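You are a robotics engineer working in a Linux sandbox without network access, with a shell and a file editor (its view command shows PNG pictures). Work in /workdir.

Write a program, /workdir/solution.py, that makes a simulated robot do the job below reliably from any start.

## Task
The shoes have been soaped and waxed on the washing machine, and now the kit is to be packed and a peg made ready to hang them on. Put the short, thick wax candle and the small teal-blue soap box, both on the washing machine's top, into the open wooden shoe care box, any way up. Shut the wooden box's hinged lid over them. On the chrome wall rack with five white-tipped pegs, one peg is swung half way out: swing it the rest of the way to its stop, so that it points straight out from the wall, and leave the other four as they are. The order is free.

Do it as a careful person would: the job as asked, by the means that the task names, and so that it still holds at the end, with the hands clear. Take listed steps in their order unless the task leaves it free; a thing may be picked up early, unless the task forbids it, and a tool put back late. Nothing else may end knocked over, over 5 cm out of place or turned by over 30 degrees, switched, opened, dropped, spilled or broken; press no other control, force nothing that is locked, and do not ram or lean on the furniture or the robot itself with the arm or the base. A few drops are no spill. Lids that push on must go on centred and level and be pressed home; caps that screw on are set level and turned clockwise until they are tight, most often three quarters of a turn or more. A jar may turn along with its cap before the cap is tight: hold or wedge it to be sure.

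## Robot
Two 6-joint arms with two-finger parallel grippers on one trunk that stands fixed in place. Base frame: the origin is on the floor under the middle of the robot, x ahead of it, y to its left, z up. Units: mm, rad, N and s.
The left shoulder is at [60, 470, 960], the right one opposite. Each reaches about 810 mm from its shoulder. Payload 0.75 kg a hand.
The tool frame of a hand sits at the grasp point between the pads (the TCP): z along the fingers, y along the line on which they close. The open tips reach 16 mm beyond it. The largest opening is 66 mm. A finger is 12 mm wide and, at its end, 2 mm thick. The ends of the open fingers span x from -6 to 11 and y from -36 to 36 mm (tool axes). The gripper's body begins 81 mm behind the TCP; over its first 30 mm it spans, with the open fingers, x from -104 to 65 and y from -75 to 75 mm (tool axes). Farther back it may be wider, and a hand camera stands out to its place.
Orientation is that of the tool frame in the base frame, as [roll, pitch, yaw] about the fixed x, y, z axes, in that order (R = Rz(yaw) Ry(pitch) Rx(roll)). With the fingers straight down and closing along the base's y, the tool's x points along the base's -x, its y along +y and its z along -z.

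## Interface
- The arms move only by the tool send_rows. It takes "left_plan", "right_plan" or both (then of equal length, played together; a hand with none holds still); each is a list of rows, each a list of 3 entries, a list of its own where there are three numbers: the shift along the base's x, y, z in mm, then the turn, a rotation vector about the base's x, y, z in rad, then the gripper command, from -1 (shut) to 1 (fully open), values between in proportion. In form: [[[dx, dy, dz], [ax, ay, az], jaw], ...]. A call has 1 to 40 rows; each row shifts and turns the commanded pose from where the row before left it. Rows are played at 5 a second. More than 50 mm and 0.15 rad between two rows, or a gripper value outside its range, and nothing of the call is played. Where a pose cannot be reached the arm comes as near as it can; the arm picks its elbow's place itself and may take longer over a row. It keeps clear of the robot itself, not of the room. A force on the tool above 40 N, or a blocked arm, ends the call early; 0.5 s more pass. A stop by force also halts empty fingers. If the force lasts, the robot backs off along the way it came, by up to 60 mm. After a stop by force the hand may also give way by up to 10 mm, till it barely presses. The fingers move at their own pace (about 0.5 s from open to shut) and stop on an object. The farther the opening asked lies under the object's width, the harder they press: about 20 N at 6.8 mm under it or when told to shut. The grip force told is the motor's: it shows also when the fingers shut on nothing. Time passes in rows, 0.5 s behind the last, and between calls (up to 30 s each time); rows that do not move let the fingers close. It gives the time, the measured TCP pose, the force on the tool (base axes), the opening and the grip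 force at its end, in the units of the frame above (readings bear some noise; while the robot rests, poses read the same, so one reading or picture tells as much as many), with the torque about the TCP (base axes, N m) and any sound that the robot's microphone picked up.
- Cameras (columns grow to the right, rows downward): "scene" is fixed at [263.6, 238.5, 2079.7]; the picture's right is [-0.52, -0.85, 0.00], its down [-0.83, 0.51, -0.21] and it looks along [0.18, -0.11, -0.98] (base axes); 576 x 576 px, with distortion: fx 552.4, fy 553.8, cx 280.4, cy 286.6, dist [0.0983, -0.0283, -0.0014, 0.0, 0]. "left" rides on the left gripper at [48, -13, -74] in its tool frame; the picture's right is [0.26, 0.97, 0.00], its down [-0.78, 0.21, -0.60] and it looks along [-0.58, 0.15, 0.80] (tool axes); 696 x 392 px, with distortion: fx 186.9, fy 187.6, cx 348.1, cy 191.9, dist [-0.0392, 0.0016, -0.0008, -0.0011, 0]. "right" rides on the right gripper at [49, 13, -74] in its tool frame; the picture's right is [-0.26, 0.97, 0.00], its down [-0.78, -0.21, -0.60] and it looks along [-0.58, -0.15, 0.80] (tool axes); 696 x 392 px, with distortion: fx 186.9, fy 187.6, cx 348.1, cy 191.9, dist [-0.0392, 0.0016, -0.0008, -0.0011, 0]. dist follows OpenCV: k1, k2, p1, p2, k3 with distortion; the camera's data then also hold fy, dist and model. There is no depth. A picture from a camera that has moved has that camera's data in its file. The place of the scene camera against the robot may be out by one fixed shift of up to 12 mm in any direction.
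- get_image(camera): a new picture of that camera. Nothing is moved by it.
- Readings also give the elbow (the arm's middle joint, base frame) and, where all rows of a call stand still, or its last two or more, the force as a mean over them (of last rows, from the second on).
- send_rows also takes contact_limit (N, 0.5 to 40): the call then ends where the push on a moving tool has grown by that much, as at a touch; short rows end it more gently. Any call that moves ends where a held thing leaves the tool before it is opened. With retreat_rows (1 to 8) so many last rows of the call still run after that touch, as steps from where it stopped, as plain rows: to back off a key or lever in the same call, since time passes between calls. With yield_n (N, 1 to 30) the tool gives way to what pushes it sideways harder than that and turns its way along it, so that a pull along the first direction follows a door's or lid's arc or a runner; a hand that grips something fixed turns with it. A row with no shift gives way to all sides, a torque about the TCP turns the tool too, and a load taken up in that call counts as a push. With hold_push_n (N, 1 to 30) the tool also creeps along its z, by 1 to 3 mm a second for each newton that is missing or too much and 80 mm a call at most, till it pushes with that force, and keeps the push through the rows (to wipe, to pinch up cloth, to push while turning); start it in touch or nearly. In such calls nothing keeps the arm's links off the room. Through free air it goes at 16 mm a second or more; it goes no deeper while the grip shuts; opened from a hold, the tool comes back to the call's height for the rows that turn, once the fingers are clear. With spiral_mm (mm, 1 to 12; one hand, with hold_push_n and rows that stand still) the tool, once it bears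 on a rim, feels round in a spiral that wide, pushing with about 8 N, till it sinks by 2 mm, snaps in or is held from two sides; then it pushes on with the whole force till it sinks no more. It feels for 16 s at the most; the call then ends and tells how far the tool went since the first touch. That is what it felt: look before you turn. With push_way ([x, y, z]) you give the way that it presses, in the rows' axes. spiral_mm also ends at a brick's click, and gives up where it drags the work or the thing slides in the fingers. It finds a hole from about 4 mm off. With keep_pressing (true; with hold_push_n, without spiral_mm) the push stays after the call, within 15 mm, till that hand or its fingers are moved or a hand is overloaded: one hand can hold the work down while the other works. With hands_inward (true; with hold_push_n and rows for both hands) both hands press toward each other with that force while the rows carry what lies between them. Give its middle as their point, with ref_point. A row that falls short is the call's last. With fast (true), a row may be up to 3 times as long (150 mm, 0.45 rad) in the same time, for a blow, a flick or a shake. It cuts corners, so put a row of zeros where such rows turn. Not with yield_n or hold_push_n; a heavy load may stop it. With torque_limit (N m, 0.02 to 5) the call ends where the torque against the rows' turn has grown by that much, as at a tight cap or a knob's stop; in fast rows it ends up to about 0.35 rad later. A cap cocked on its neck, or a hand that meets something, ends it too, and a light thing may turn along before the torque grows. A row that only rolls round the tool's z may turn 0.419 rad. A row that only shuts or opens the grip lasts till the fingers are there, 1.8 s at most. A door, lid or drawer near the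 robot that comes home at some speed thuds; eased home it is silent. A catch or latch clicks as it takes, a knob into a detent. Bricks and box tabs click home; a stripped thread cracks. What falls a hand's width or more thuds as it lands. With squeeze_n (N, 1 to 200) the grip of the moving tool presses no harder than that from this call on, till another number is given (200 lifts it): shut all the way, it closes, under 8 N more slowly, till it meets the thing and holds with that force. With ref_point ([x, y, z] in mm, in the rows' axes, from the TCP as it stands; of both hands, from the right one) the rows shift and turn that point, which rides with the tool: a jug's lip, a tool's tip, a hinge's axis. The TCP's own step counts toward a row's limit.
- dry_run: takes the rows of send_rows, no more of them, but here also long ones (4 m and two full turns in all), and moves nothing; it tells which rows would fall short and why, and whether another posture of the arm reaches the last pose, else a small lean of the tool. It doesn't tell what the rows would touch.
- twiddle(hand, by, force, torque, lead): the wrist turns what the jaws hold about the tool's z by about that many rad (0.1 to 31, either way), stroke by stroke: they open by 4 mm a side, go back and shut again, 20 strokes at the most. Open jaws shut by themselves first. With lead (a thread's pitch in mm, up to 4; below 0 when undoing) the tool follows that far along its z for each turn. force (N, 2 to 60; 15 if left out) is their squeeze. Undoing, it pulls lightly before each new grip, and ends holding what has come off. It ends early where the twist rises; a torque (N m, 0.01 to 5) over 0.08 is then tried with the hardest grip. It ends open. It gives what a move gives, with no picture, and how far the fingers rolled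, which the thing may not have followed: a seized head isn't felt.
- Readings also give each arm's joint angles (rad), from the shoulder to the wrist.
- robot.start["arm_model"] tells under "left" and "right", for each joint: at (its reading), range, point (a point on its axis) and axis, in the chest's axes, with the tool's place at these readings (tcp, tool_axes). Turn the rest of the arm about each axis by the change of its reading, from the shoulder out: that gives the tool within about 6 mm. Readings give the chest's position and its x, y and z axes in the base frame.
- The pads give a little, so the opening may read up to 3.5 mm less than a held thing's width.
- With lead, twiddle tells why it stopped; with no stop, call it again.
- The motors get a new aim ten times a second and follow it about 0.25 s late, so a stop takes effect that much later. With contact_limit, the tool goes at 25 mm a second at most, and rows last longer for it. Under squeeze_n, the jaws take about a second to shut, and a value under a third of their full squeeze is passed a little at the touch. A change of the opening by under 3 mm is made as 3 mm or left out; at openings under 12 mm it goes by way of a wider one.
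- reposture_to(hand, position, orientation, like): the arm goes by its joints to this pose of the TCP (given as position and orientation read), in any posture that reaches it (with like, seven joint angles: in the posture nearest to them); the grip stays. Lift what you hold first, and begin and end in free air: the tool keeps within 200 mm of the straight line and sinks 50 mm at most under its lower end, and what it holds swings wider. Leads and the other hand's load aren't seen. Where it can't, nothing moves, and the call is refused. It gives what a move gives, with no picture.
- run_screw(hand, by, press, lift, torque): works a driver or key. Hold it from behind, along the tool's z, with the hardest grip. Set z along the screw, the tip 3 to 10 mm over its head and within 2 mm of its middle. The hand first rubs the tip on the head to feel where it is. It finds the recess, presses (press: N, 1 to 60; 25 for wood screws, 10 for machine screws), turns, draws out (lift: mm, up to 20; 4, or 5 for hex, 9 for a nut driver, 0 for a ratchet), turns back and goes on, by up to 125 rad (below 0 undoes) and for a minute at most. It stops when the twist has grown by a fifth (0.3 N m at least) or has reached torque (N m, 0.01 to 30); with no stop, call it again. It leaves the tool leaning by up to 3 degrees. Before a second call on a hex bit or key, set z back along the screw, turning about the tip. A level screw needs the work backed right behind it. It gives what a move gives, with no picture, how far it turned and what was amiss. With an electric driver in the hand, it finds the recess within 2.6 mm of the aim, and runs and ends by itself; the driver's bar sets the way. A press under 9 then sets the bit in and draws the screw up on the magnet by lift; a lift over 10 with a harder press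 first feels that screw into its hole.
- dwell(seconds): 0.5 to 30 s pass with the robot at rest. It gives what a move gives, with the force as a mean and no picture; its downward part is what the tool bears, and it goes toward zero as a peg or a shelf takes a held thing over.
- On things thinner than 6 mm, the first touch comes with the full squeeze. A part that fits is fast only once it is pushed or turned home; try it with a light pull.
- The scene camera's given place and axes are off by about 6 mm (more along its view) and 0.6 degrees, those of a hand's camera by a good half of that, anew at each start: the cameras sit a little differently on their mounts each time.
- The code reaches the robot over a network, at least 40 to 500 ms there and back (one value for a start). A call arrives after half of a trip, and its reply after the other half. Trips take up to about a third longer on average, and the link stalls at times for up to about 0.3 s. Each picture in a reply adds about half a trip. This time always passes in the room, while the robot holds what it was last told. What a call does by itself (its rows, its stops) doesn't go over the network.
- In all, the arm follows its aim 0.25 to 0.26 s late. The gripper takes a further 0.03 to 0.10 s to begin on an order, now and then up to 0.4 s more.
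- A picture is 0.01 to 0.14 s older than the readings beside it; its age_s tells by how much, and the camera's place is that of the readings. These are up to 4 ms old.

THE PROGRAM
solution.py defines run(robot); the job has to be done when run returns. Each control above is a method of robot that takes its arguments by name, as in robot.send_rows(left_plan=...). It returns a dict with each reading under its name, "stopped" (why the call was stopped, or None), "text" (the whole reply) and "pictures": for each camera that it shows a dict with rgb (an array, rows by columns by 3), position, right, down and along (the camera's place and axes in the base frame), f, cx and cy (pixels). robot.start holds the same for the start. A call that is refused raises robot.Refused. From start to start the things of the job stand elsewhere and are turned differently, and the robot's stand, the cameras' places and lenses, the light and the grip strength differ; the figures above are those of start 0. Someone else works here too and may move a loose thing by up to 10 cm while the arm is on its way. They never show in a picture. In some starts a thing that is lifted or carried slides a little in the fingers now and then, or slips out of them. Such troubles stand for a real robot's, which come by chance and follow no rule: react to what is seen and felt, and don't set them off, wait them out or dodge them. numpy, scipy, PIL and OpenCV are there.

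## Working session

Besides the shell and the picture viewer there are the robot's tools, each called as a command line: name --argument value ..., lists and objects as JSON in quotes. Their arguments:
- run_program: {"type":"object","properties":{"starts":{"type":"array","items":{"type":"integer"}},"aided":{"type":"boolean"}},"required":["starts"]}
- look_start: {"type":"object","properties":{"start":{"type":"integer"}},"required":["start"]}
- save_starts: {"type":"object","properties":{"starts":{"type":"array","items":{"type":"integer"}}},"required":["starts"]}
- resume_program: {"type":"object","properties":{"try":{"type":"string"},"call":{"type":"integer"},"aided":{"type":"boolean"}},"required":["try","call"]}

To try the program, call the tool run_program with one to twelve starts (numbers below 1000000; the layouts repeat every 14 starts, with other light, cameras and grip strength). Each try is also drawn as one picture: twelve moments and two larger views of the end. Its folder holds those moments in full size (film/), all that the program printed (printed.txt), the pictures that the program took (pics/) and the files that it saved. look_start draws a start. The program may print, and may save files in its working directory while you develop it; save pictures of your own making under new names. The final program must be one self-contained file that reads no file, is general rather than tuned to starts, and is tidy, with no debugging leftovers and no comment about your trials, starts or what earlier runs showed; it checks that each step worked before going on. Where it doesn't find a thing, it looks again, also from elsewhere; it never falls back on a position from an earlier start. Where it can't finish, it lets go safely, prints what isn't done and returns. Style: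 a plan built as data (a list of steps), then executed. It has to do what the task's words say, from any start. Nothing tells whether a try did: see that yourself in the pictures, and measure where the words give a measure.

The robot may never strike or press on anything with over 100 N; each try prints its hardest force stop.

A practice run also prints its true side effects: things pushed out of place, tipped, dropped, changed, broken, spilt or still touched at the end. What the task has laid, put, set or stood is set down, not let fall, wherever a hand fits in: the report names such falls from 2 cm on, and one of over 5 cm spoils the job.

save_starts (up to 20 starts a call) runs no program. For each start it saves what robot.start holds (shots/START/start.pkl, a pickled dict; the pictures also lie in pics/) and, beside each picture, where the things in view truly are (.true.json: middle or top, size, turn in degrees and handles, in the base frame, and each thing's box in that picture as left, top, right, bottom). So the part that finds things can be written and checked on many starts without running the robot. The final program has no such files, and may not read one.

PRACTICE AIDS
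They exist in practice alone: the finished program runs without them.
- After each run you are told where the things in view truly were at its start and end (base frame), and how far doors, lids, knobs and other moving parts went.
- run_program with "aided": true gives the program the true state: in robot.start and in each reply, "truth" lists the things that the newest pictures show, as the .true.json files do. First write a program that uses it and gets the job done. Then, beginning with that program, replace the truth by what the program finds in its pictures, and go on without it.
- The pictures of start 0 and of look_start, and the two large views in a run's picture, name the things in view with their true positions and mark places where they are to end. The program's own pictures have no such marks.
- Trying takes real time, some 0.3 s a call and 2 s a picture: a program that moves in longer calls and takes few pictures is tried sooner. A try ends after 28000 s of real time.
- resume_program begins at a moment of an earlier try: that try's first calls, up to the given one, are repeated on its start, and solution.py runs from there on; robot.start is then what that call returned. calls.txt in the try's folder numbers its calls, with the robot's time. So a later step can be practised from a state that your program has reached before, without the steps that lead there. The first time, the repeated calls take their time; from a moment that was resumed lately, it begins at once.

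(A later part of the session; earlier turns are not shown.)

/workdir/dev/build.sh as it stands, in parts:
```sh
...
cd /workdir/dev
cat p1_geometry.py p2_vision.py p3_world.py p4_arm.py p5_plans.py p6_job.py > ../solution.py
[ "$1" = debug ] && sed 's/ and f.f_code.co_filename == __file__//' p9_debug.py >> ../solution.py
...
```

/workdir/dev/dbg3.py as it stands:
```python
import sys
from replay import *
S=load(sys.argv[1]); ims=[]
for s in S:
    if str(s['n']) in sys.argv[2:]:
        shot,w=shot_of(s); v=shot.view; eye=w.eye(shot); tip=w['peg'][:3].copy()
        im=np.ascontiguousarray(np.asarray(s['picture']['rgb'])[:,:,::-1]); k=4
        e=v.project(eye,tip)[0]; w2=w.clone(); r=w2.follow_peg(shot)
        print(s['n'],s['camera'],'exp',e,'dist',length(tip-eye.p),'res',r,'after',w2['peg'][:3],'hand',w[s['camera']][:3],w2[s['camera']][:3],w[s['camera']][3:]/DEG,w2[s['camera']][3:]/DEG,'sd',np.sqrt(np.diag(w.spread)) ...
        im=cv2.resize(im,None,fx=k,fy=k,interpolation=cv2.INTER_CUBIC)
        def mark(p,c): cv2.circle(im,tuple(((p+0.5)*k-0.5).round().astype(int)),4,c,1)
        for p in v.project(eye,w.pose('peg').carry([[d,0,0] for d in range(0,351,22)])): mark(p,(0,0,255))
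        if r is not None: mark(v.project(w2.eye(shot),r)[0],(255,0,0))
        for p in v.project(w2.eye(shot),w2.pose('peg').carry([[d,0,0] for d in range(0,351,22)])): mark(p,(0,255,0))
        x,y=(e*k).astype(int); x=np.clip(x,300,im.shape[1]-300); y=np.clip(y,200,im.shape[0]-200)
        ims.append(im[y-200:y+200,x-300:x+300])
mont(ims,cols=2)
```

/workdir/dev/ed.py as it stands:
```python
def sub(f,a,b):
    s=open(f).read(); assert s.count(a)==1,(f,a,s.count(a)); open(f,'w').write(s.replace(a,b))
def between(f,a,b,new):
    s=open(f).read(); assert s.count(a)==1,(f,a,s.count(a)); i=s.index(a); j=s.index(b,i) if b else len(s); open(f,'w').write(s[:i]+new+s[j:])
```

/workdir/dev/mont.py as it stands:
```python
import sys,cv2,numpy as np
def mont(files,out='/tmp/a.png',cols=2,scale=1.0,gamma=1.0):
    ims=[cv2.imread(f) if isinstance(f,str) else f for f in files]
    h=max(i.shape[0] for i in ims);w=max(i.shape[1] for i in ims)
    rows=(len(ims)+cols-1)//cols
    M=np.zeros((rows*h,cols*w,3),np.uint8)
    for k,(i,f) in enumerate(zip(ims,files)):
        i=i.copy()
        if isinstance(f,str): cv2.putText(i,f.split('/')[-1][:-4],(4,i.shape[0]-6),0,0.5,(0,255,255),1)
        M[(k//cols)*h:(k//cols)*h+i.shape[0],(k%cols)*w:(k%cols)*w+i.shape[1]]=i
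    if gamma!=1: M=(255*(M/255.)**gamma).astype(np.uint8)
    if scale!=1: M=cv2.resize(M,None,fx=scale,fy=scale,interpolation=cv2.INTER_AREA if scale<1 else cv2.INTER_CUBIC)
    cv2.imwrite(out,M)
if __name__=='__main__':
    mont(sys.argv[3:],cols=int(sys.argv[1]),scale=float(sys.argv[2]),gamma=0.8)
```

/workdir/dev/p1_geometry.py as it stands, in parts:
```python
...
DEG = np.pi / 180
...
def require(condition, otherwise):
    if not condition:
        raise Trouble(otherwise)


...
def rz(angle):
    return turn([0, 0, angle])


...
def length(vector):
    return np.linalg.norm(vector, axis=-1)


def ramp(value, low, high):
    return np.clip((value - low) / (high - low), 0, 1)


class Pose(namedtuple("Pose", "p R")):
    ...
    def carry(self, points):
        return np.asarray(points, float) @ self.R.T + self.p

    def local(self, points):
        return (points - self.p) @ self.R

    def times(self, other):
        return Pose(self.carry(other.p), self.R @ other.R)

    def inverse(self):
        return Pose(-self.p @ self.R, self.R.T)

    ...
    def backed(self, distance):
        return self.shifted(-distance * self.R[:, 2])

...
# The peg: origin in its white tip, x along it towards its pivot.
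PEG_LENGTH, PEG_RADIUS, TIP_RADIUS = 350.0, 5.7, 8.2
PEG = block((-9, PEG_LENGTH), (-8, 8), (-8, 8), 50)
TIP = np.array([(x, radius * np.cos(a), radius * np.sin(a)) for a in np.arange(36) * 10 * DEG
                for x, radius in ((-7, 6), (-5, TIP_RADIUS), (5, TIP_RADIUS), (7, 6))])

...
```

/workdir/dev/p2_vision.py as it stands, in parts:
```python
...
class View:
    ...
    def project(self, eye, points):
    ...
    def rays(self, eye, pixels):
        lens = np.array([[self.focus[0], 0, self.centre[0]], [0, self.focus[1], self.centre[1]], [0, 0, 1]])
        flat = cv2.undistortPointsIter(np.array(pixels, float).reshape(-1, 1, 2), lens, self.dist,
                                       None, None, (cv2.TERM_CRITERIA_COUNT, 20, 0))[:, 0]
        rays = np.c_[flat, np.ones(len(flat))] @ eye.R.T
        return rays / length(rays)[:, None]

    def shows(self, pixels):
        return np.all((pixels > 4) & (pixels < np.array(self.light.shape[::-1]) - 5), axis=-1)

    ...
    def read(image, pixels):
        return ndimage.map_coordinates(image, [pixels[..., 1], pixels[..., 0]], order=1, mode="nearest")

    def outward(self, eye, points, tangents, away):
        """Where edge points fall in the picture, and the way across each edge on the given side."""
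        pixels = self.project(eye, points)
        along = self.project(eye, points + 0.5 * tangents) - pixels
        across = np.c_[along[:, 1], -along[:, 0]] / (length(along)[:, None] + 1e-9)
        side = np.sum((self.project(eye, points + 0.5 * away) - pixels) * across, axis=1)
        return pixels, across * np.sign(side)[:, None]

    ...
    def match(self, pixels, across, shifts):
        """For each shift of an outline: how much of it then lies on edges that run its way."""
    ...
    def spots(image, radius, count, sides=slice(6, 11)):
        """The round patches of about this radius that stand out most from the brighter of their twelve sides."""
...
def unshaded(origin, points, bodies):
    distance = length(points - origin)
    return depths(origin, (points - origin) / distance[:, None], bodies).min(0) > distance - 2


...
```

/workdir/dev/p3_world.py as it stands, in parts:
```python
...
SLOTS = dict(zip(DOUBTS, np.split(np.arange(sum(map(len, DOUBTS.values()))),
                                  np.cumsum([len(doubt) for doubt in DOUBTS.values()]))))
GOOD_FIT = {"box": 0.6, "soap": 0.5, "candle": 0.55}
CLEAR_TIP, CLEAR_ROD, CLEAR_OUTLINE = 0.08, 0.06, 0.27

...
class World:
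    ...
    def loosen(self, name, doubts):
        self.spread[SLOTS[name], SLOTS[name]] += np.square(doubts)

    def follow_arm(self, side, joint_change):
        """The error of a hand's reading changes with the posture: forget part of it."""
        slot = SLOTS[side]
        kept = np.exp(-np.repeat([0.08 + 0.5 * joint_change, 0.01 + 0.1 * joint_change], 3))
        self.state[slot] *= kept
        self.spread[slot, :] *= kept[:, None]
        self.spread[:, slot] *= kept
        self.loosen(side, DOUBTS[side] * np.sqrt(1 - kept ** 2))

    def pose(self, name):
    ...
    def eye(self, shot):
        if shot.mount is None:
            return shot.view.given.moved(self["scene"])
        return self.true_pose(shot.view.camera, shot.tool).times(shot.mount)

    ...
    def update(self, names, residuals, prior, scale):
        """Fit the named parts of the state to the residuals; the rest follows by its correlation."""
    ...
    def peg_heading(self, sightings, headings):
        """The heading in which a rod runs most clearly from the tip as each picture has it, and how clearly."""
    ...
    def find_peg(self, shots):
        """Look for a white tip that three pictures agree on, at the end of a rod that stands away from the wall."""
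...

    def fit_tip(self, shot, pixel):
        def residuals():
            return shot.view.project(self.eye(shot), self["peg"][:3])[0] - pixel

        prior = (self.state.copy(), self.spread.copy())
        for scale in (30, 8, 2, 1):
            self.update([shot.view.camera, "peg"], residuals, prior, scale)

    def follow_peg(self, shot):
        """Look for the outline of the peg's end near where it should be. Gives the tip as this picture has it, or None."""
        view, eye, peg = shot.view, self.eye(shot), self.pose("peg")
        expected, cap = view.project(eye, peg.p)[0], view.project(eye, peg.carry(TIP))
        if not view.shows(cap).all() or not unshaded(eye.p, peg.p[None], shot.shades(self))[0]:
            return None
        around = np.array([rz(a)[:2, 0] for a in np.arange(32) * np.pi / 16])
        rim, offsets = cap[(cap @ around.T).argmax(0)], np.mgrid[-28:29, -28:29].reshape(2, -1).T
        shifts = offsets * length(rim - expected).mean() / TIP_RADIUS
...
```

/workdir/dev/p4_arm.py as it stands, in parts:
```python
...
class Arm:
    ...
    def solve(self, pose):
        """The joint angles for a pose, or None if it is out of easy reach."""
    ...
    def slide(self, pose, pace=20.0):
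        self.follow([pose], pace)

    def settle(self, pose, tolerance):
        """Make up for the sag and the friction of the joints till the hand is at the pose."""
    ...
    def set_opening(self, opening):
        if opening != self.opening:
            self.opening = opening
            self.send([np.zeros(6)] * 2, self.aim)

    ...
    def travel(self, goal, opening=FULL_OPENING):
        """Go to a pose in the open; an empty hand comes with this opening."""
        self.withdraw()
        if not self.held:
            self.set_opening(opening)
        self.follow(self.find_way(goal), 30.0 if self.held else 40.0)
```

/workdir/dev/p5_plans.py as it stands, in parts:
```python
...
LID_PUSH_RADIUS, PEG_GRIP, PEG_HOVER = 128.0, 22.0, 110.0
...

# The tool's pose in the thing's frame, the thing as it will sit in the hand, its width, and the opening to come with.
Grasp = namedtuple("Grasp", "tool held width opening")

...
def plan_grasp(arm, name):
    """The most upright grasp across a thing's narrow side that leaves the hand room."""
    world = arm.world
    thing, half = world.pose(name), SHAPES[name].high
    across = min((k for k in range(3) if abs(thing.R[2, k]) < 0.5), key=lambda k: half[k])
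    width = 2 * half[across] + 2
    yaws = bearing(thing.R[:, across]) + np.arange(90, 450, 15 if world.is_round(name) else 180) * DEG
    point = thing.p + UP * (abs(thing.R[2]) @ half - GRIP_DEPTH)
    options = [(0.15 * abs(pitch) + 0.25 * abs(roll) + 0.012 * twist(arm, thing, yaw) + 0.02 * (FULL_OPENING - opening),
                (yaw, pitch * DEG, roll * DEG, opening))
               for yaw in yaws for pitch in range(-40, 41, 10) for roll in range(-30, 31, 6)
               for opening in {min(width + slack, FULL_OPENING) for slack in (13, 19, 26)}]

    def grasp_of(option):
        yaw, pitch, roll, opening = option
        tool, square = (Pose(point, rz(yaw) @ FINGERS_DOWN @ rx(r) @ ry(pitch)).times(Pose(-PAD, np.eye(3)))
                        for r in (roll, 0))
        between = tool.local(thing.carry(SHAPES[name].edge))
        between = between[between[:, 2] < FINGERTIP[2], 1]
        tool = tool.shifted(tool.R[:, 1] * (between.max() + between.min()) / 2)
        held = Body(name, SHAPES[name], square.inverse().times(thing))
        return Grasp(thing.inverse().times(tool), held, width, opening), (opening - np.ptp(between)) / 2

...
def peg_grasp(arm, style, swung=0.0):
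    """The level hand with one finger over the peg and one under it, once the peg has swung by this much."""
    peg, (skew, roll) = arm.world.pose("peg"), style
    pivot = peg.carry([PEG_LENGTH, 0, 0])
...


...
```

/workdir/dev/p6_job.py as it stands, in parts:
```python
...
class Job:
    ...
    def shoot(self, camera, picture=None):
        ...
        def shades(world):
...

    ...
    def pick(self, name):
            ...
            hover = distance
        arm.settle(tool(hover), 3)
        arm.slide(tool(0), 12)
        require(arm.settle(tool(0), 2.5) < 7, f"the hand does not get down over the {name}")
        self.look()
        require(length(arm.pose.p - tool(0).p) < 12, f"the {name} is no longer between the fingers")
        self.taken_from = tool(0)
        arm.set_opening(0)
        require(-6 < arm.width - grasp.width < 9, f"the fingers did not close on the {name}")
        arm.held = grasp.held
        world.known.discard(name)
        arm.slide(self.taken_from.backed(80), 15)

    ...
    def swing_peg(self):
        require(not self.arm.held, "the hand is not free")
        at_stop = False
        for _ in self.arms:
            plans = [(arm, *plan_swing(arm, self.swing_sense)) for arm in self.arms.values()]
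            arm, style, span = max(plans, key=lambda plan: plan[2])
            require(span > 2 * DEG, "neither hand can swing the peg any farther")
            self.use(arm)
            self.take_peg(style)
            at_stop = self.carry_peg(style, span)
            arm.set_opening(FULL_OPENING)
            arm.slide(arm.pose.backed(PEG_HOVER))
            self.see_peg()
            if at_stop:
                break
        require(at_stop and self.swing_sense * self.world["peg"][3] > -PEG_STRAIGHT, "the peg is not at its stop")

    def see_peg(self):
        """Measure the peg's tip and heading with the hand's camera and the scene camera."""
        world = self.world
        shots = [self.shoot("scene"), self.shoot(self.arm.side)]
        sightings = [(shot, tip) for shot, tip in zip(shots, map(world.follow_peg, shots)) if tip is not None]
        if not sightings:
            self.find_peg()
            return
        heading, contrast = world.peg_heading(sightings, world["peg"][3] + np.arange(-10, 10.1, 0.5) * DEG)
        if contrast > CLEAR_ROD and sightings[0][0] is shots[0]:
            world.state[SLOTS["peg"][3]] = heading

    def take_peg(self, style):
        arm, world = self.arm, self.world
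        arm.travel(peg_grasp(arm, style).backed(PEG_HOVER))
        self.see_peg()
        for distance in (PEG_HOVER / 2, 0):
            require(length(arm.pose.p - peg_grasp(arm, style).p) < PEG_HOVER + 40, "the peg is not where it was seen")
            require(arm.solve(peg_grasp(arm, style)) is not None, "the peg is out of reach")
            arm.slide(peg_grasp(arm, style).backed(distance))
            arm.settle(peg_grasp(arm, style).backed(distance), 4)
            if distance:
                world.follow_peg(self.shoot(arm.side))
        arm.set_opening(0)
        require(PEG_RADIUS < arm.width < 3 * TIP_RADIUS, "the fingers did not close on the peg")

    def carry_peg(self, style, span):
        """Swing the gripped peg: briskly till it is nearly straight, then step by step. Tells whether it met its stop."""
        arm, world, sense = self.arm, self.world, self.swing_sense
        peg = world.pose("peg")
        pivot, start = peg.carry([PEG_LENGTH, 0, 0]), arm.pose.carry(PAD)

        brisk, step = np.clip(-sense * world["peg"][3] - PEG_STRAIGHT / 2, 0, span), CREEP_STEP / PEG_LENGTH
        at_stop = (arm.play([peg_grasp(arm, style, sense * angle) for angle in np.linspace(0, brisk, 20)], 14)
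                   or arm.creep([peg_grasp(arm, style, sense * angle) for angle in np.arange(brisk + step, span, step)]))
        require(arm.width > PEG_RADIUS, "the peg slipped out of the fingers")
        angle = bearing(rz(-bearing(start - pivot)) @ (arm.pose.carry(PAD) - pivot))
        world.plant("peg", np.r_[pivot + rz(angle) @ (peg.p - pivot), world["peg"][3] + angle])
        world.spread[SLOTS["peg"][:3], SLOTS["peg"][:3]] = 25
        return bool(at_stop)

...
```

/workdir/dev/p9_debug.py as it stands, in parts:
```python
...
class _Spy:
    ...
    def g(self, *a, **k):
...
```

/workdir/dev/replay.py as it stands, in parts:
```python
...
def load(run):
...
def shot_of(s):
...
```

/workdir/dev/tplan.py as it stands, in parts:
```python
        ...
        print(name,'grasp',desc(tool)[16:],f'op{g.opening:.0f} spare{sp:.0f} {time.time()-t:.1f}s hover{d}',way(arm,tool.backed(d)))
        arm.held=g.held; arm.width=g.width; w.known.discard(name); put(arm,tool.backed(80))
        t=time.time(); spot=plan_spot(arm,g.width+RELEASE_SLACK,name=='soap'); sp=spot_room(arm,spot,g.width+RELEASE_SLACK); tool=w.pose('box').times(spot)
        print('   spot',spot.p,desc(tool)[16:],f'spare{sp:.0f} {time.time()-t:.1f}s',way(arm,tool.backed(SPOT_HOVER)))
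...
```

View /tmp/a.png

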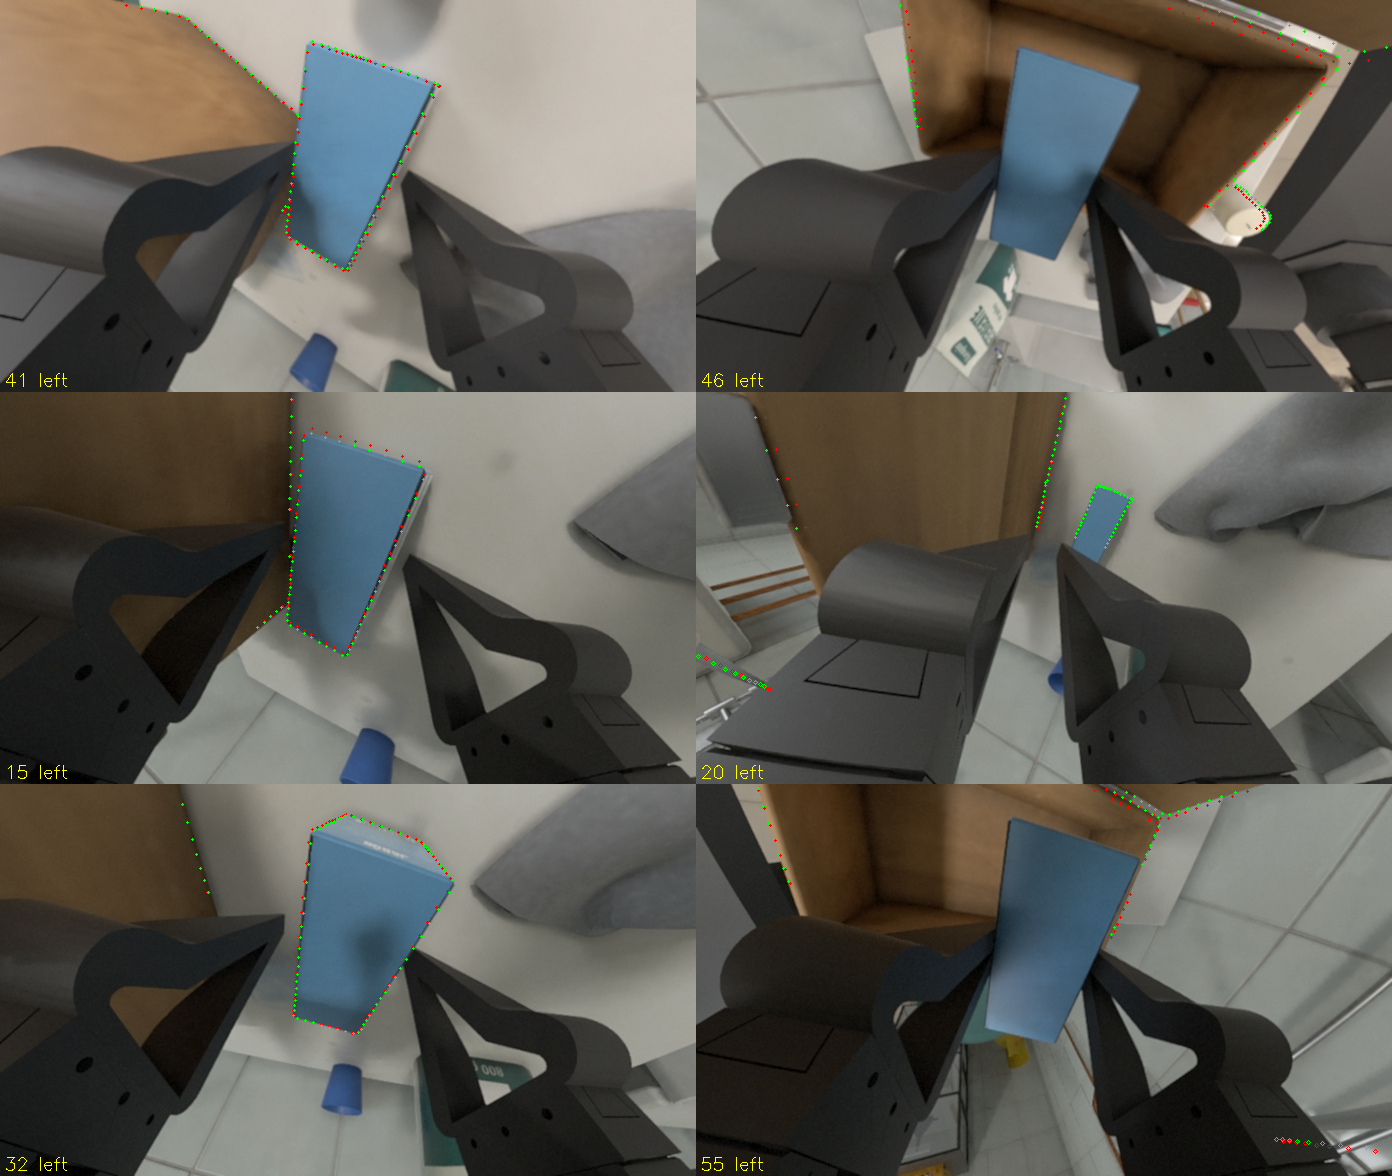

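```bash
cd /workdir/dev; cat > fric.py <<'E'
import pickle,glob,sys,numpy as np
for run in sorted(glob.glob('/workdir/runs/*/moves.pkl')):
    if len(sys.argv)>1 and not any(a in run for a in sys.argv[1:]): continue
    st,M=pickle.load(open(run,'rb')); D=np.array([(r['left_joint angles'][3],np.linalg.norm(r['left_force']),r['left_joint angles'][5]) for n,k,r in M if 'left_plan' in k and not r['stopped']])
    print(run.split('/')[3],' '.join(f'{a:.1f}:{D[(D[:,0]>=a)&(D[:,0]<b),1].max(initial=0):.0f}' for a,b in zip([.5,.7,.8,.9,1,1.2,1.5,2],[.7,.8,.9,1,1.2,1.5,2,4])),'minwrist',D[:,2].min())
E
python3 fric.py; python3 - <<'E'
import pickle
st,M=pickle.load(open('/workdir/runs/007_start4/moves.pkl','rb'))
for n,k,r in M:
    if n in(76,77,78,108,124): print(n,r['left_joint angles'],r['left_force'])
st,M=pickle.load(open('/workdir/runs/007_start3/moves.pkl','rb'))
for n,k,r in M:
    if n in(18,34): print(r['text'])
E
```

```text
006_start9 0.5:32 0.7:0 0.8:0 0.9:28 1.0:24 1.2:23 1.5:21 2.0:15 minwrist 0.485
007_start0 0.5:36 0.7:0 0.8:32 0.9:32 1.0:33 1.2:24 1.5:20 2.0:14 minwrist 0.424
007_start3 0.5:0 0.7:0 0.8:3 0.9:28 1.0:24 1.2:22 1.5:17 2.0:12 minwrist 0.463
007_start4 0.5:35 0.7:24 0.8:24 0.9:24 1.0:21 1.2:21 1.5:15 2.0:14 minwrist 0.454
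76 [0.93, 0.604, 0.0, 0.51, -0.026, 1.7, 0.084] [-15.0, 20.6, -12.4]
77 [0.944, 0.602, 0.0, 0.606, -0.054, 1.618, 0.087] [19.8, -25.7, 13.2]
78 [0.944, 0.553, 0.0, 0.632, -0.059, 1.602, 0.103] [-0.6, 0.9, -8.1]
108 [1.061, 0.63, 0.0, 0.953, -1.607, 0.461, 0.021] [-9.8, 16.4, 0.6]
124 [1.075, 0.75, 0.0, 0.733, -1.401, 0.459, -0.208] [-9.7, 21.5, 0.0]
t: 23.0
left_position: [500.5, 325.9, 1070.3]
left_orientation: [-2.622, -0.03, 2.934]
left_force: [-13.5, 0.1, -7.3]
left_wrist_torque: [-0.01, -0.44, 0.17]
left_width: 0.0
left_finger_force: 17.2
left_joint angles: [0.103, 0.394, 0.0, 1.079, 0.522, 1.735, -0.03]
left_elbow: [229.2, 453.0, 1214.0]
right_position: [300.5, -470.0, 1158.3]
right_orientation: [-3.14, -0.005, 3.14]
right_force: [-0.1, -0.3, -0.3]
right_wrist_torque: [0.03, -0.01, 0.03]
right_width: 66.0
right_finger_force: 0.0
right_joint angles: [0.0, -0.335, 0.0, 1.585, -0.002, 1.901, 0.002]
right_elbow: [16.9, -469.9, 1263.1]
left joints allow a turn about the tool's z of: [2.967, -2.967]
chest position: [0.0, 0.1, 960.0]
chest axes: [[1.0, 0.0, 0.0], [0.0, 1.0, 0.0], [0.0, 0.0, 1.0]]
stopped in row 6 (left hand): the held thing left the tool; the commanded pose is now the measured one
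t: 40.5
left_position: [494.1, 333.7, 955.4]
left_orientation: [-2.993, 0.138, 2.962]
left_force: [-4.8, 1.3, -1.6]
left_wrist_torque: [-0.05, -0.28, 0.02]
left_width: 0.0
left_finger_force: 16.1
left_joint angles: [0.244, 0.269, 0.0, 1.581, 0.152, 1.152, 0.002]
left_elbow: [193.1, 436.9, 1232.8]
right_position: [300.5, -469.9, 1158.2]
right_orientation: [-3.14, -0.005, 3.14]
right_force: [-0.1, -0.7, -0.3]
right_wrist_torque: [-0.02, -0.05, 0.06]
right_width: 66.0
right_finger_force: 0.1
right_joint angles: [0.002, -0.335, 0.0, 1.585, -0.002, 1.901, 0.002]
right_elbow: [16.9, -469.9, 1263.1]
left joints allow a turn about the tool's z of: [2.967, -2.967]
chest position: [0.0, 0.1, 960.0]
chest axes: [[1.0, 0.0, 0.0], [0.0, 1.0, 0.0], [0.0, 0.0, 1.0]]
stopped in row 8 (left hand): the held thing left the tool; the commanded pose is now the measured one
```

```bash
cd /workdir/dev; cat > dbg4.py <<'E'
from replay import *
sets={'006':(72,73,76,90,91),'007_start0':(83,84,87,110,111),'007_start3':(112,113,116,124,127,135),'007_start4':(101,102,105,128,129)}
ims=[]
for run,ns in sets.items():
  for s in load(run):
    if s['n'] not in ns: continue
    shot,w=shot_of(s); view, eye, peg = shot.view, w.eye(shot), w.pose("peg")
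    expected, cap = view.project(eye, peg.p)[0], view.project(eye, peg.carry(TIP))
    around = np.array([rz(a)[:2, 0] for a in np.arange(32) * np.pi / 16])
    rim, offsets = cap[(cap @ around.T).argmax(0)], np.mgrid[-50:50.1:1.25, -50:50.1:1.25].reshape(2, -1).T
    shifts = offsets * length(rim - expected).mean() / TIP_RADIUS
    a = view.match(rim, around, shifts)
    rod, flank = peg.carry(np.outer(np.linspace(18, 60, 8), [1, 0, 0])), np.cross(peg.R[:, 0], peg.p - eye.p)
    b=np.prod([(0.1 + view.match(*view.outward(eye, rod + PEG_RADIUS * away, peg.R[:, 0], away), shifts)) ** 0.25 for away in np.outer([1, -1], flank / length(flank))],axis=0)
    inner=expected+np.vstack([(rim-expected)[::2]*0.6,(rim-expected)[::4]*0.3])
    vals=np.log(view.read(view.light,inner+shifts[:,None])); g=np.hypot(*np.gradient(np.log(view.light))); gi=view.read(g,inner+shifts[:,None]).mean(1)*length(rim-expected).mean()
    warm=view.read(view.warm,inner+shifts[:,None]).mean(1); light=np.exp(vals.mean(1))
    sc=a*b*(1 - (length(offsets) / 100) ** 2)
    k=sc.argmax(); j=np.argmax(sc*(length(offsets-offsets[k])>7))
    print(run,s['n'],s['camera'],' | '.join(f'{sc[i]:.2f} {offsets[i].round(0)} cap{a[i]:.2f} rod{b[i]:.2f} gi{gi[i]:.2f} warm{warm[i]:.2f} light{light[i]:.2f}' for i in(k,j)))
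    im=np.ascontiguousarray(np.asarray(s['picture']['rgb'])[:,:,::-1]); im=cv2.copyMakeBorder(im,120,120,120,120,0)
    for i,c in((k,(0,255,0)),(j,(0,0,255))):
        for p in rim+shifts[i]+120: im[int(round(p[1])),int(round(p[0]))]=c
    x,y=(expected+120).astype(int); ims.append(im[y-115:y+115,x-115:x+115])
while len(ims)%6: ims.append(ims[0]*0)
cv2.imwrite('/tmp/a.png',np.vstack([np.hstack(ims[i:i+6]) for i in range(0,len(ims),6)]))
E
python3 dbg4.py
```

```text
006 72 scene 0.62 [-1.  1.] cap0.73 rod0.85 gi0.52 warm0.02 light1.33 | 0.20 [-15.  -5.] cap0.32 rod0.62 gi0.26 warm0.00 light0.86
006 73 left 0.54 [-1. -5.] cap0.67 rod0.81 gi0.39 warm0.08 light1.12 | 0.29 [ 30. -25.] cap0.40 rod0.84 gi0.17 warm-0.01 light0.90
006 76 left 0.37 [-1. -5.] cap0.53 rod0.69 gi0.42 warm0.09 light0.99 | 0.23 [8. 9.] cap0.35 rod0.68 gi1.32 warm-0.05 light1.22
006 90 scene 0.80 [0. 5.] cap0.88 rod0.91 gi0.47 warm0.01 light1.28 | 0.19 [-12.  -5.] cap0.29 rod0.66 gi0.12 warm-0.30 light0.57
006 91 left 0.44 [-2. -6.] cap0.56 rod0.79 gi0.74 warm0.04 light1.07 | 0.35 [ 6. -1.] cap0.57 rod0.60 gi1.47 warm-0.00 light0.88
007_start0 83 scene 0.53 [0. 0.] cap0.63 rod0.85 gi0.52 warm0.03 light1.19 | 0.20 [ 15. -22.] cap0.33 rod0.67 gi0.12 warm0.01 light1.02
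007_start0 84 left 0.33 [-34. -39.] cap0.62 rod0.71 gi0.76 warm-0.07 light1.14 | 0.31 [-22. -26.] cap0.53 rod0.66 gi0.62 warm0.01 light0.76
007_start0 87 left 0.41 [12. -5.] cap0.70 rod0.59 gi0.42 warm0.10 light1.03 | 0.27 [-14. -24.] cap0.45 rod0.65 gi1.27 warm-0.03 light0.95
007_start0 110 scene 0.82 [-1. -5.] cap0.90 rod0.91 gi0.48 warm0.01 light1.16 | 0.31 [ -2. -21.] cap0.55 rod0.59 gi0.27 warm-0.52 light0.54
007_start0 111 left 0.45 [11. -4.] cap0.55 rod0.82 gi0.72 warm0.09 light0.99 | 0.23 [-15.  14.] cap0.64 rod0.37 gi1.91 warm0.04 light0.57
007_start3 112 scene 0.72 [1. 4.] cap0.86 rod0.84 gi0.56 warm0.01 light1.27 | 0.24 [-10.  -6.] cap0.37 rod0.66 gi0.34 warm0.19 light0.59
007_start3 113 left 0.41 [ -9. -31.] cap0.62 rod0.75 gi0.35 warm0.05 light1.23 | 0.30 [32. 22.] cap0.52 rod0.69 gi0.39 warm-0.06 light1.57
007_start3 116 left 0.29 [12. -8.] cap0.38 rod0.77 gi1.05 warm-0.05 light1.32 | 0.27 [ 18. -19.] cap0.32 rod0.89 gi0.49 warm-0.01 light0.96
007_start3 124 left 0.35 [-14. -30.] cap0.50 rod0.79 gi0.40 warm0.04 light1.29 | 0.31 [12.  6.] cap0.47 rod0.67 gi0.80 warm-0.06 light1.31
007_start3 127 left 0.29 [14. -8.] cap0.38 rod0.77 gi1.02 warm-0.05 light1.32 | 0.25 [  4. -10.] cap0.35 rod0.74 gi1.14 warm-0.04 light1.11
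007_start3 135 left 0.35 [11.  9.] cap0.51 rod0.70 gi0.85 warm-0.06 light1.23 | 0.33 [-15. -30.] cap0.50 rod0.74 gi0.38 warm0.05 light1.30
007_start4 101 scene 0.66 [1. 1.] cap0.82 rod0.81 gi0.59 warm0.02 light1.36 | 0.19 [ 14. -20.] cap0.29 rod0.69 gi0.32 warm-0.03 light0.83
007_start4 102 left 0.34 [-5.  9.] cap0.53 rod0.65 gi0.40 warm0.09 light1.09 | 0.29 [25. 21.] cap0.46 rod0.70 gi0.43 warm-0.07 light1.40
007_start4 105 left 0.28 [0. 8.] cap0.46 rod0.62 gi0.54 warm0.11 light0.85 | 0.25 [18.  8.] cap0.29 rod0.88 gi0.96 warm-0.07 light1.43
007_start4 128 scene 0.82 [ 0. -4.] cap0.87 rod0.95 gi0.48 warm0.01 light1.22 | 0.20 [ -8. -15.] cap0.22 rod0.94 gi0.58 warm-0.05 light0.63
007_start4 129 left 0.42 [-5.  9.] cap0.60 rod0.70 gi0.78 warm0.02 light1.01 | 0.31 [-12.  19.] cap0.36 rod0.90 gi0.08 warm-0.02 light1.33
```

View /tmp/a.png

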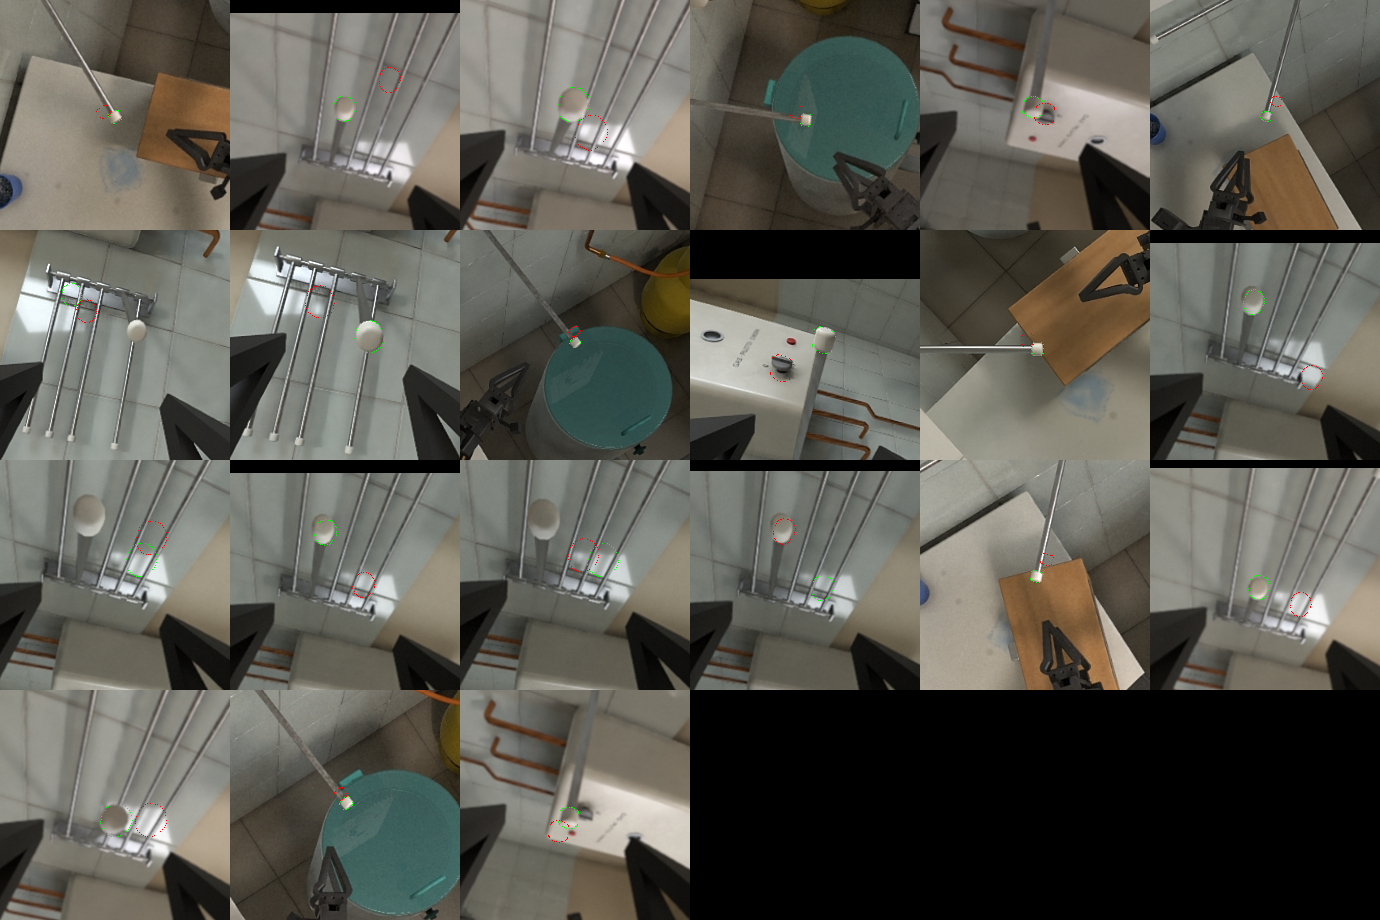

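```bash
cd /workdir/dev; python3 - <<'E'
from ed import *
between('p2_vision.py','    def match(','    @staticmethod\n    def spots(','''    def cap_scores(self, rims, across):
        """For each of many outlines: how well it runs along edges and encloses a smooth patch of creamy white."""
        nx, ny = across.T
        normal = tangential = 0
        for channel in np.log(self.rgb).transpose(2, 0, 1):
            dy, dx = (self.read(slope, rims) for slope in np.gradient(channel))
            normal, tangential = normal + (dx * nx + dy * ny) ** 2, tangential + (dx * ny - dy * nx) ** 2
        edge = np.maximum(np.sqrt(normal) - 1.5 * np.sqrt(tangential), 0)
        middles = rims.mean(1, keepdims=True)
        inner = middles + np.hstack([0.6 * (rims - middles)[:, ::2], 0.3 * (rims - middles)[:, ::4]])
        rough, warm, light = (self.read(image, inner).mean(1) for image in (
            np.hypot(*np.gradient(np.log(self.light))), self.warm, self.light))
        return (np.mean(edge / (edge + 0.03), axis=1) * ramp(rough * length(rims - middles).mean(1), 1.8, 0.6)
                * ramp(warm, -0.1, 0.03) * ramp(warm, 0.5, 0.3) * ramp(light, 0.5, 0.85))

''')
between('p3_world.py','    def follow_peg(',None,'''    def follow_peg(self, shot):
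        """Look for the peg's white tip near where it should be. Gives its place as this picture has it, or None."""
        view, eye, peg = shot.view, self.eye(shot), self.pose("peg")
        cap = peg.carry(TIP)
        if not view.shows(view.project(eye, cap)).all() or not unshaded(eye.p, peg.p[None], shot.shades(self))[0]:
            return None
        across = np.array([rz(a)[:2, 0] for a in np.arange(32) * np.pi / 16])
        rim, sight = cap[(view.project(eye, cap) @ across.T).argmax(0)], peg.p - eye.p
        sideways = np.linalg.svd(sight[None])[2][1:]
        offsets = np.mgrid[-48:48.1:1.2, -48:48.1:1.2].reshape(2, -1).T @ sideways
        shifts = np.vstack([(sight + offsets) * depth - sight for depth in (0.9, 1.0, 1.1)])
        rims = view.project(eye, (rim + shifts[:, None]).reshape(-1, 3)).reshape(len(shifts), -1, 2)
        scores = view.cap_scores(rims, across) * np.tile(1 - (length(offsets) / 90) ** 2, 3)
        self.dbg = scores, rims, np.tile(offsets, (3, 1))
        if scores.max() < CLEAR_OUTLINE:
            return None
        tip = peg.p + offsets[scores.argmax() % len(offsets)]
        self.loosen("peg", [4, 4, 3, 0])
        self.fit_tip(shot, view.project(eye, tip)[0])
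        return self.eye(shot).carry(eye.local(tip))
''')
E
cat > dbg4.py <<'E'
from replay import *
import time
sets={'006':(72,73,76,90,91),'007_start0':(83,84,87,110,111),'007_start3':(112,113,116,124,127,135),'007_start4':(101,102,105,128,129)}
ims=[]
for run,ns in sets.items():
  for s in load(run):
    if s['n'] not in ns: continue
    shot,w=shot_of(s); expected=shot.view.project(w.eye(shot),w['peg'][:3])[0]; t=time.time(); w.follow_peg(shot); sc,rims,offsets=w.dbg
    k=sc.argmax(); j=np.argmax(sc*(length(offsets-offsets[k])>7))
    print(run,s['n'],s['camera'],' | '.join(f'{sc[i]:.2f} {offsets[i].round(0)} d{i*3//len(sc)}' for i in(k,j)),f'{time.time()-t:.1f}s')
    im=np.ascontiguousarray(np.asarray(s['picture']['rgb'])[:,:,::-1]); im=cv2.copyMakeBorder(im,120,120,120,120,0)
    for i,c in((k,(0,255,0)),(j,(0,0,255))):
        for p in rims[i]+120: im[int(round(p[1])),int(round(p[0]))]=c
    x,y=(expected+120).astype(int); ims.append(im[y-115:y+115,x-115:x+115])
while len(ims)%6: ims.append(ims[0]*0)
cv2.imwrite('/tmp/a.png',np.vstack([np.hstack(ims[i:i+6]) for i in range(0,len(ims),6)]))
E
python3 dbg4.py
```

```text
006 72 scene 0.70 [1. 2. 0.] d2 | 0.28 [-3. -6. -1.] d0 0.3s
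006 73 left 0.67 [ 2.  4. -2.] d2 | 0.27 [ -9. -22. -13.] d2 0.3s
006 76 left 0.56 [ 3.  4. -3.] d2 | 0.25 [ -4. -10. -13.] d0 0.3s
006 90 scene 0.74 [-1.  5. -1.] d2 | 0.10 [ 6.  4. -1.] d2 0.3s
006 91 left 0.49 [ 5.  3. -4.] d1 | 0.36 [ 11.   6. -10.] d1 0.2s
007_start0 83 scene 0.68 [-0. -1.  0.] d2 | 0.28 [ -3. -10.  -0.] d0 0.3s
007_start0 84 left 0.61 [-10. -13. -13.] d2 | 0.27 [ -3. -12.  30.] d1 0.2s
007_start0 87 left 0.61 [ -5.  -7. -12.] d1 | 0.31 [ -8. -19.   6.] d0 0.2s
007_start0 110 scene 0.81 [ 4. -1.  1.] d2 | 0.16 [12. -2.  3.] d2 0.2s
007_start0 111 left 0.53 [ -8.  -3. -13.] d2 | 0.39 [ 7.  3. -1.] d1 0.3s
007_start3 112 scene 0.71 [3. 5. 0.] d2 | 0.30 [-4. -1. -0.] d2 0.3s
007_start3 113 left 0.59 [ 13.  24. -18.] d1 | 0.27 [-15. -24.  42.] d2 0.2s
007_start3 116 left 0.54 [ 15.  20. -22.] d1 | 0.31 [-12. -14.  26.] d1 0.2s
007_start3 124 left 0.56 [ 13.  22. -23.] d2 | 0.26 [-16. -26.  37.] d2 0.3s
007_start3 127 left 0.52 [ 14.  19. -23.] d1 | 0.33 [-11. -13.  28.] d0 0.3s
007_start3 135 left 0.56 [ 13.  22. -25.] d2 | 0.27 [-17. -29.  35.] d1 0.3s
007_start4 101 scene 0.72 [-1. -0. -0.] d1 | 0.28 [3. 6. 1.] d1 0.2s
007_start4 102 left 0.65 [ -5. -11.  -4.] d1 | 0.26 [-10. -20.  -0.] d1 0.2s
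007_start4 105 left 0.64 [-4. -7.  1.] d2 | 0.27 [-2. -2.  6.] d1 0.2s
007_start4 128 scene 0.74 [ 3. -3.  1.] d2 | 0.11 [10. -3.  3.] d2 0.2s
007_start4 129 left 0.50 [-9. -6. -3.] d1 | 0.35 [-17. -12.  -1.] d2 0.2s
```

```bash
cd /workdir/dev; python3 - <<'E'
from ed import *
sub('p1_geometry.py','((-7, 6), (-5, TIP_RADIUS), (5, TIP_RADIUS), (7, 6))','((-6.5, 6), (-4.5, TIP_RADIUS), (4.5, TIP_RADIUS), (6.5, 6))')
sub('p1_geometry.py','350.0, 5.7, 8.2','350.0, 5.7, 8.0')
sub('p3_world.py','0.08, 0.06, 0.27','0.08, 0.06, 0.4')
sub('p3_world.py','0.01 + 0.1 * joint_change], 3))','0.01 + 0.1 * joint_change + 0.2 * joint_change ** 2], 3))')
between('p3_world.py','    def fit_tip(','    def follow_peg','''    def fit_tip(self, shot, pixel):
        """Take in where a picture has the peg's tip. Gives the place on that line of sight nearest to the estimate."""
        def nearest():
            eye = self.eye(shot)
            ray = shot.view.rays(eye, pixel)[0]
            return eye.p + ray * (ray @ (self["peg"][:3] - eye.p))

        def residuals():
            return shot.view.project(self.eye(shot), self["peg"][:3])[0] - pixel

        prior = (self.state.copy(), self.spread.copy())
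        self.state[SLOTS["peg"][:3]] = nearest()
        self.update([shot.view.camera, "peg"], residuals, prior, 1.0)
        return nearest()

''')
sub('p3_world.py','def follow_peg(self, shot):','def follow_peg(self, shot, doubt):')
between('p3_world.py','        self.dbg = scores',None,'''        if scores.max() < CLEAR_OUTLINE:
            return None
        self.loosen("peg", [doubt, doubt, doubt, 0])
        return self.fit_tip(shot, view.project(eye, peg.p + offsets[scores.argmax() % len(offsets)])[0])
''')
between('p6_job.py','    def see_peg(','    def carry_peg(','''    def see_peg(self):
        """Measure the peg's tip and heading from above. Tells whether the picture showed them."""
        world, shot = self.world, self.shoot("scene")
        tip = world.follow_peg(shot, 4)
        if tip is None:
            return False
        heading, contrast = world.peg_heading([(shot, tip)], world["peg"][3] + np.arange(-10, 10.1, 0.5) * DEG)
        if contrast > CLEAR_ROD:
            world.state[SLOTS["peg"][3]] = heading
        return contrast > CLEAR_ROD

    def take_peg(self, style):
        arm, world = self.arm, self.world
        arm.travel(peg_grasp(arm, style).backed(PEG_HOVER))
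        seen = self.see_peg()
        for distance, doubt in ((0.6 * PEG_HOVER, 12), (0.25 * PEG_HOVER, 5), (0, 3)):
            seen |= world.follow_peg(self.shoot(arm.side), doubt) is not None
            require(seen, "the peg is not where it was seen")
            require(arm.solve(peg_grasp(arm, style)) is not None, "the peg is out of reach")
            arm.slide(peg_grasp(arm, style).backed(distance))
            arm.settle(peg_grasp(arm, style).backed(distance), 4)
        arm.set_opening(0)
        require(PEG_RADIUS < arm.width < 3 * TIP_RADIUS, "the fingers did not close on the peg")

''')
sub('p6_job.py','''        at_stop = False
        for _ in self.arms:''','''        if not self.see_peg():
            self.find_peg()
        at_stop = False
        for _ in self.arms:''')
sub('p5_plans.py','its width, and the opening to come with.\nGrasp = namedtuple("Grasp", "tool held width opening")','the least and the greatest\n# width at which the fingers may close on it, and the opening to come with.\nGrasp = namedtuple("Grasp", "tool held widths opening")')
sub('p5_plans.py','0.15 * abs(pitch) + 0.25 * abs(roll) + 0.012','0.15 * abs(pitch) + 0.15 * abs(roll) + 0.008 * roll ** 2\n                + 0.012')
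sub('p5_plans.py','''        return Grasp(thing.inverse().times(tool), held, width, opening), (opening''','''        widths = (width - 6, np.ptp(between) + 9)
        return Grasp(thing.inverse().times(tool), held, widths, opening), (opening''')
sub('p6_job.py','require(-6 < arm.width - grasp.width < 9,','require(grasp.widths[0] < arm.width < grasp.widths[1],')
sub('tplan.py','arm.width=g.width','arm.width=42')
s=open('tplan.py').read().replace('g.width+','42+'); open('tplan.py','w').write(s)
sub('dbg3.py','follow_peg(shot)','follow_peg(shot,6)')
E
./build.sh debug; python3 tplan.py 0 1 2 3 4 5 6 7 8 9 10 11 12 13 | grep -e == -e soap -e TROUBLE -e FAIL | paste - - | cut -c1-130
```

```text
1510 ../solution.py
== 0	soap grasp  yaw-6 pit0 rol-12 op53 spare8 0.1s hover80 way(25,25,zmax1152,0.0s)
== 1	soap grasp  yaw41 pit0 rol0 op66 spare20 0.0s hover80 way(36,25,zmax1154,0.1s)
== 2	soap grasp  yaw106 pit0 rol0 op66 spare16 0.0s hover80 way(61,25,zmax1158,0.1s)
== 3	soap grasp  yaw-11 pit0 rol-24 op66 spare15 0.2s hover80 way(38,25,zmax1155,0.1s)
== 4	soap grasp  yaw7 pit-29 rol-12 op53 spare5 0.2s hover80 way(44,25,zmax1153,0.1s)
== 5	soap grasp  yaw-6 pit0 rol-18 op53 spare6 0.1s hover80 way(27,25,zmax1152,0.0s)
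== 6	soap grasp  yaw-74 pit-10 rol0 op66 spare22 0.0s hover80 way(34,25,zmax1153,0.1s)
== 7	soap grasp  yaw-82 pit-10 rol0 op66 spare22 0.0s hover80 way(39,25,zmax1155,0.1s)
== 8	soap grasp  yaw-4 pit9 rol-24 op66 spare13 0.2s hover80 way(31,25,zmax1152,0.1s)
== 9	soap grasp  yaw25 pit0 rol0 op66 spare24 0.0s hover80 way(30,25,zmax1153,0.1s)
== 10	soap grasp  yaw-13 pit0 rol-24 op66 spare11 0.2s hover80 way(34,25,zmax1154,0.1s)
== 11	soap grasp  yaw-22 pit-20 rol-6 op66 spare14 0.1s hover150 way(22,25,zmax1152,0.1s)
== 12	soap grasp  yaw-16 pit0 rol-6 op66 spare16 0.0s hover80 way(26,25,zmax1152,0.1s)
== 13	soap grasp  yaw4 pit0 rol-24 op66 spare10 0.2s hover80 way(27,25,zmax1151,0.1s)
```

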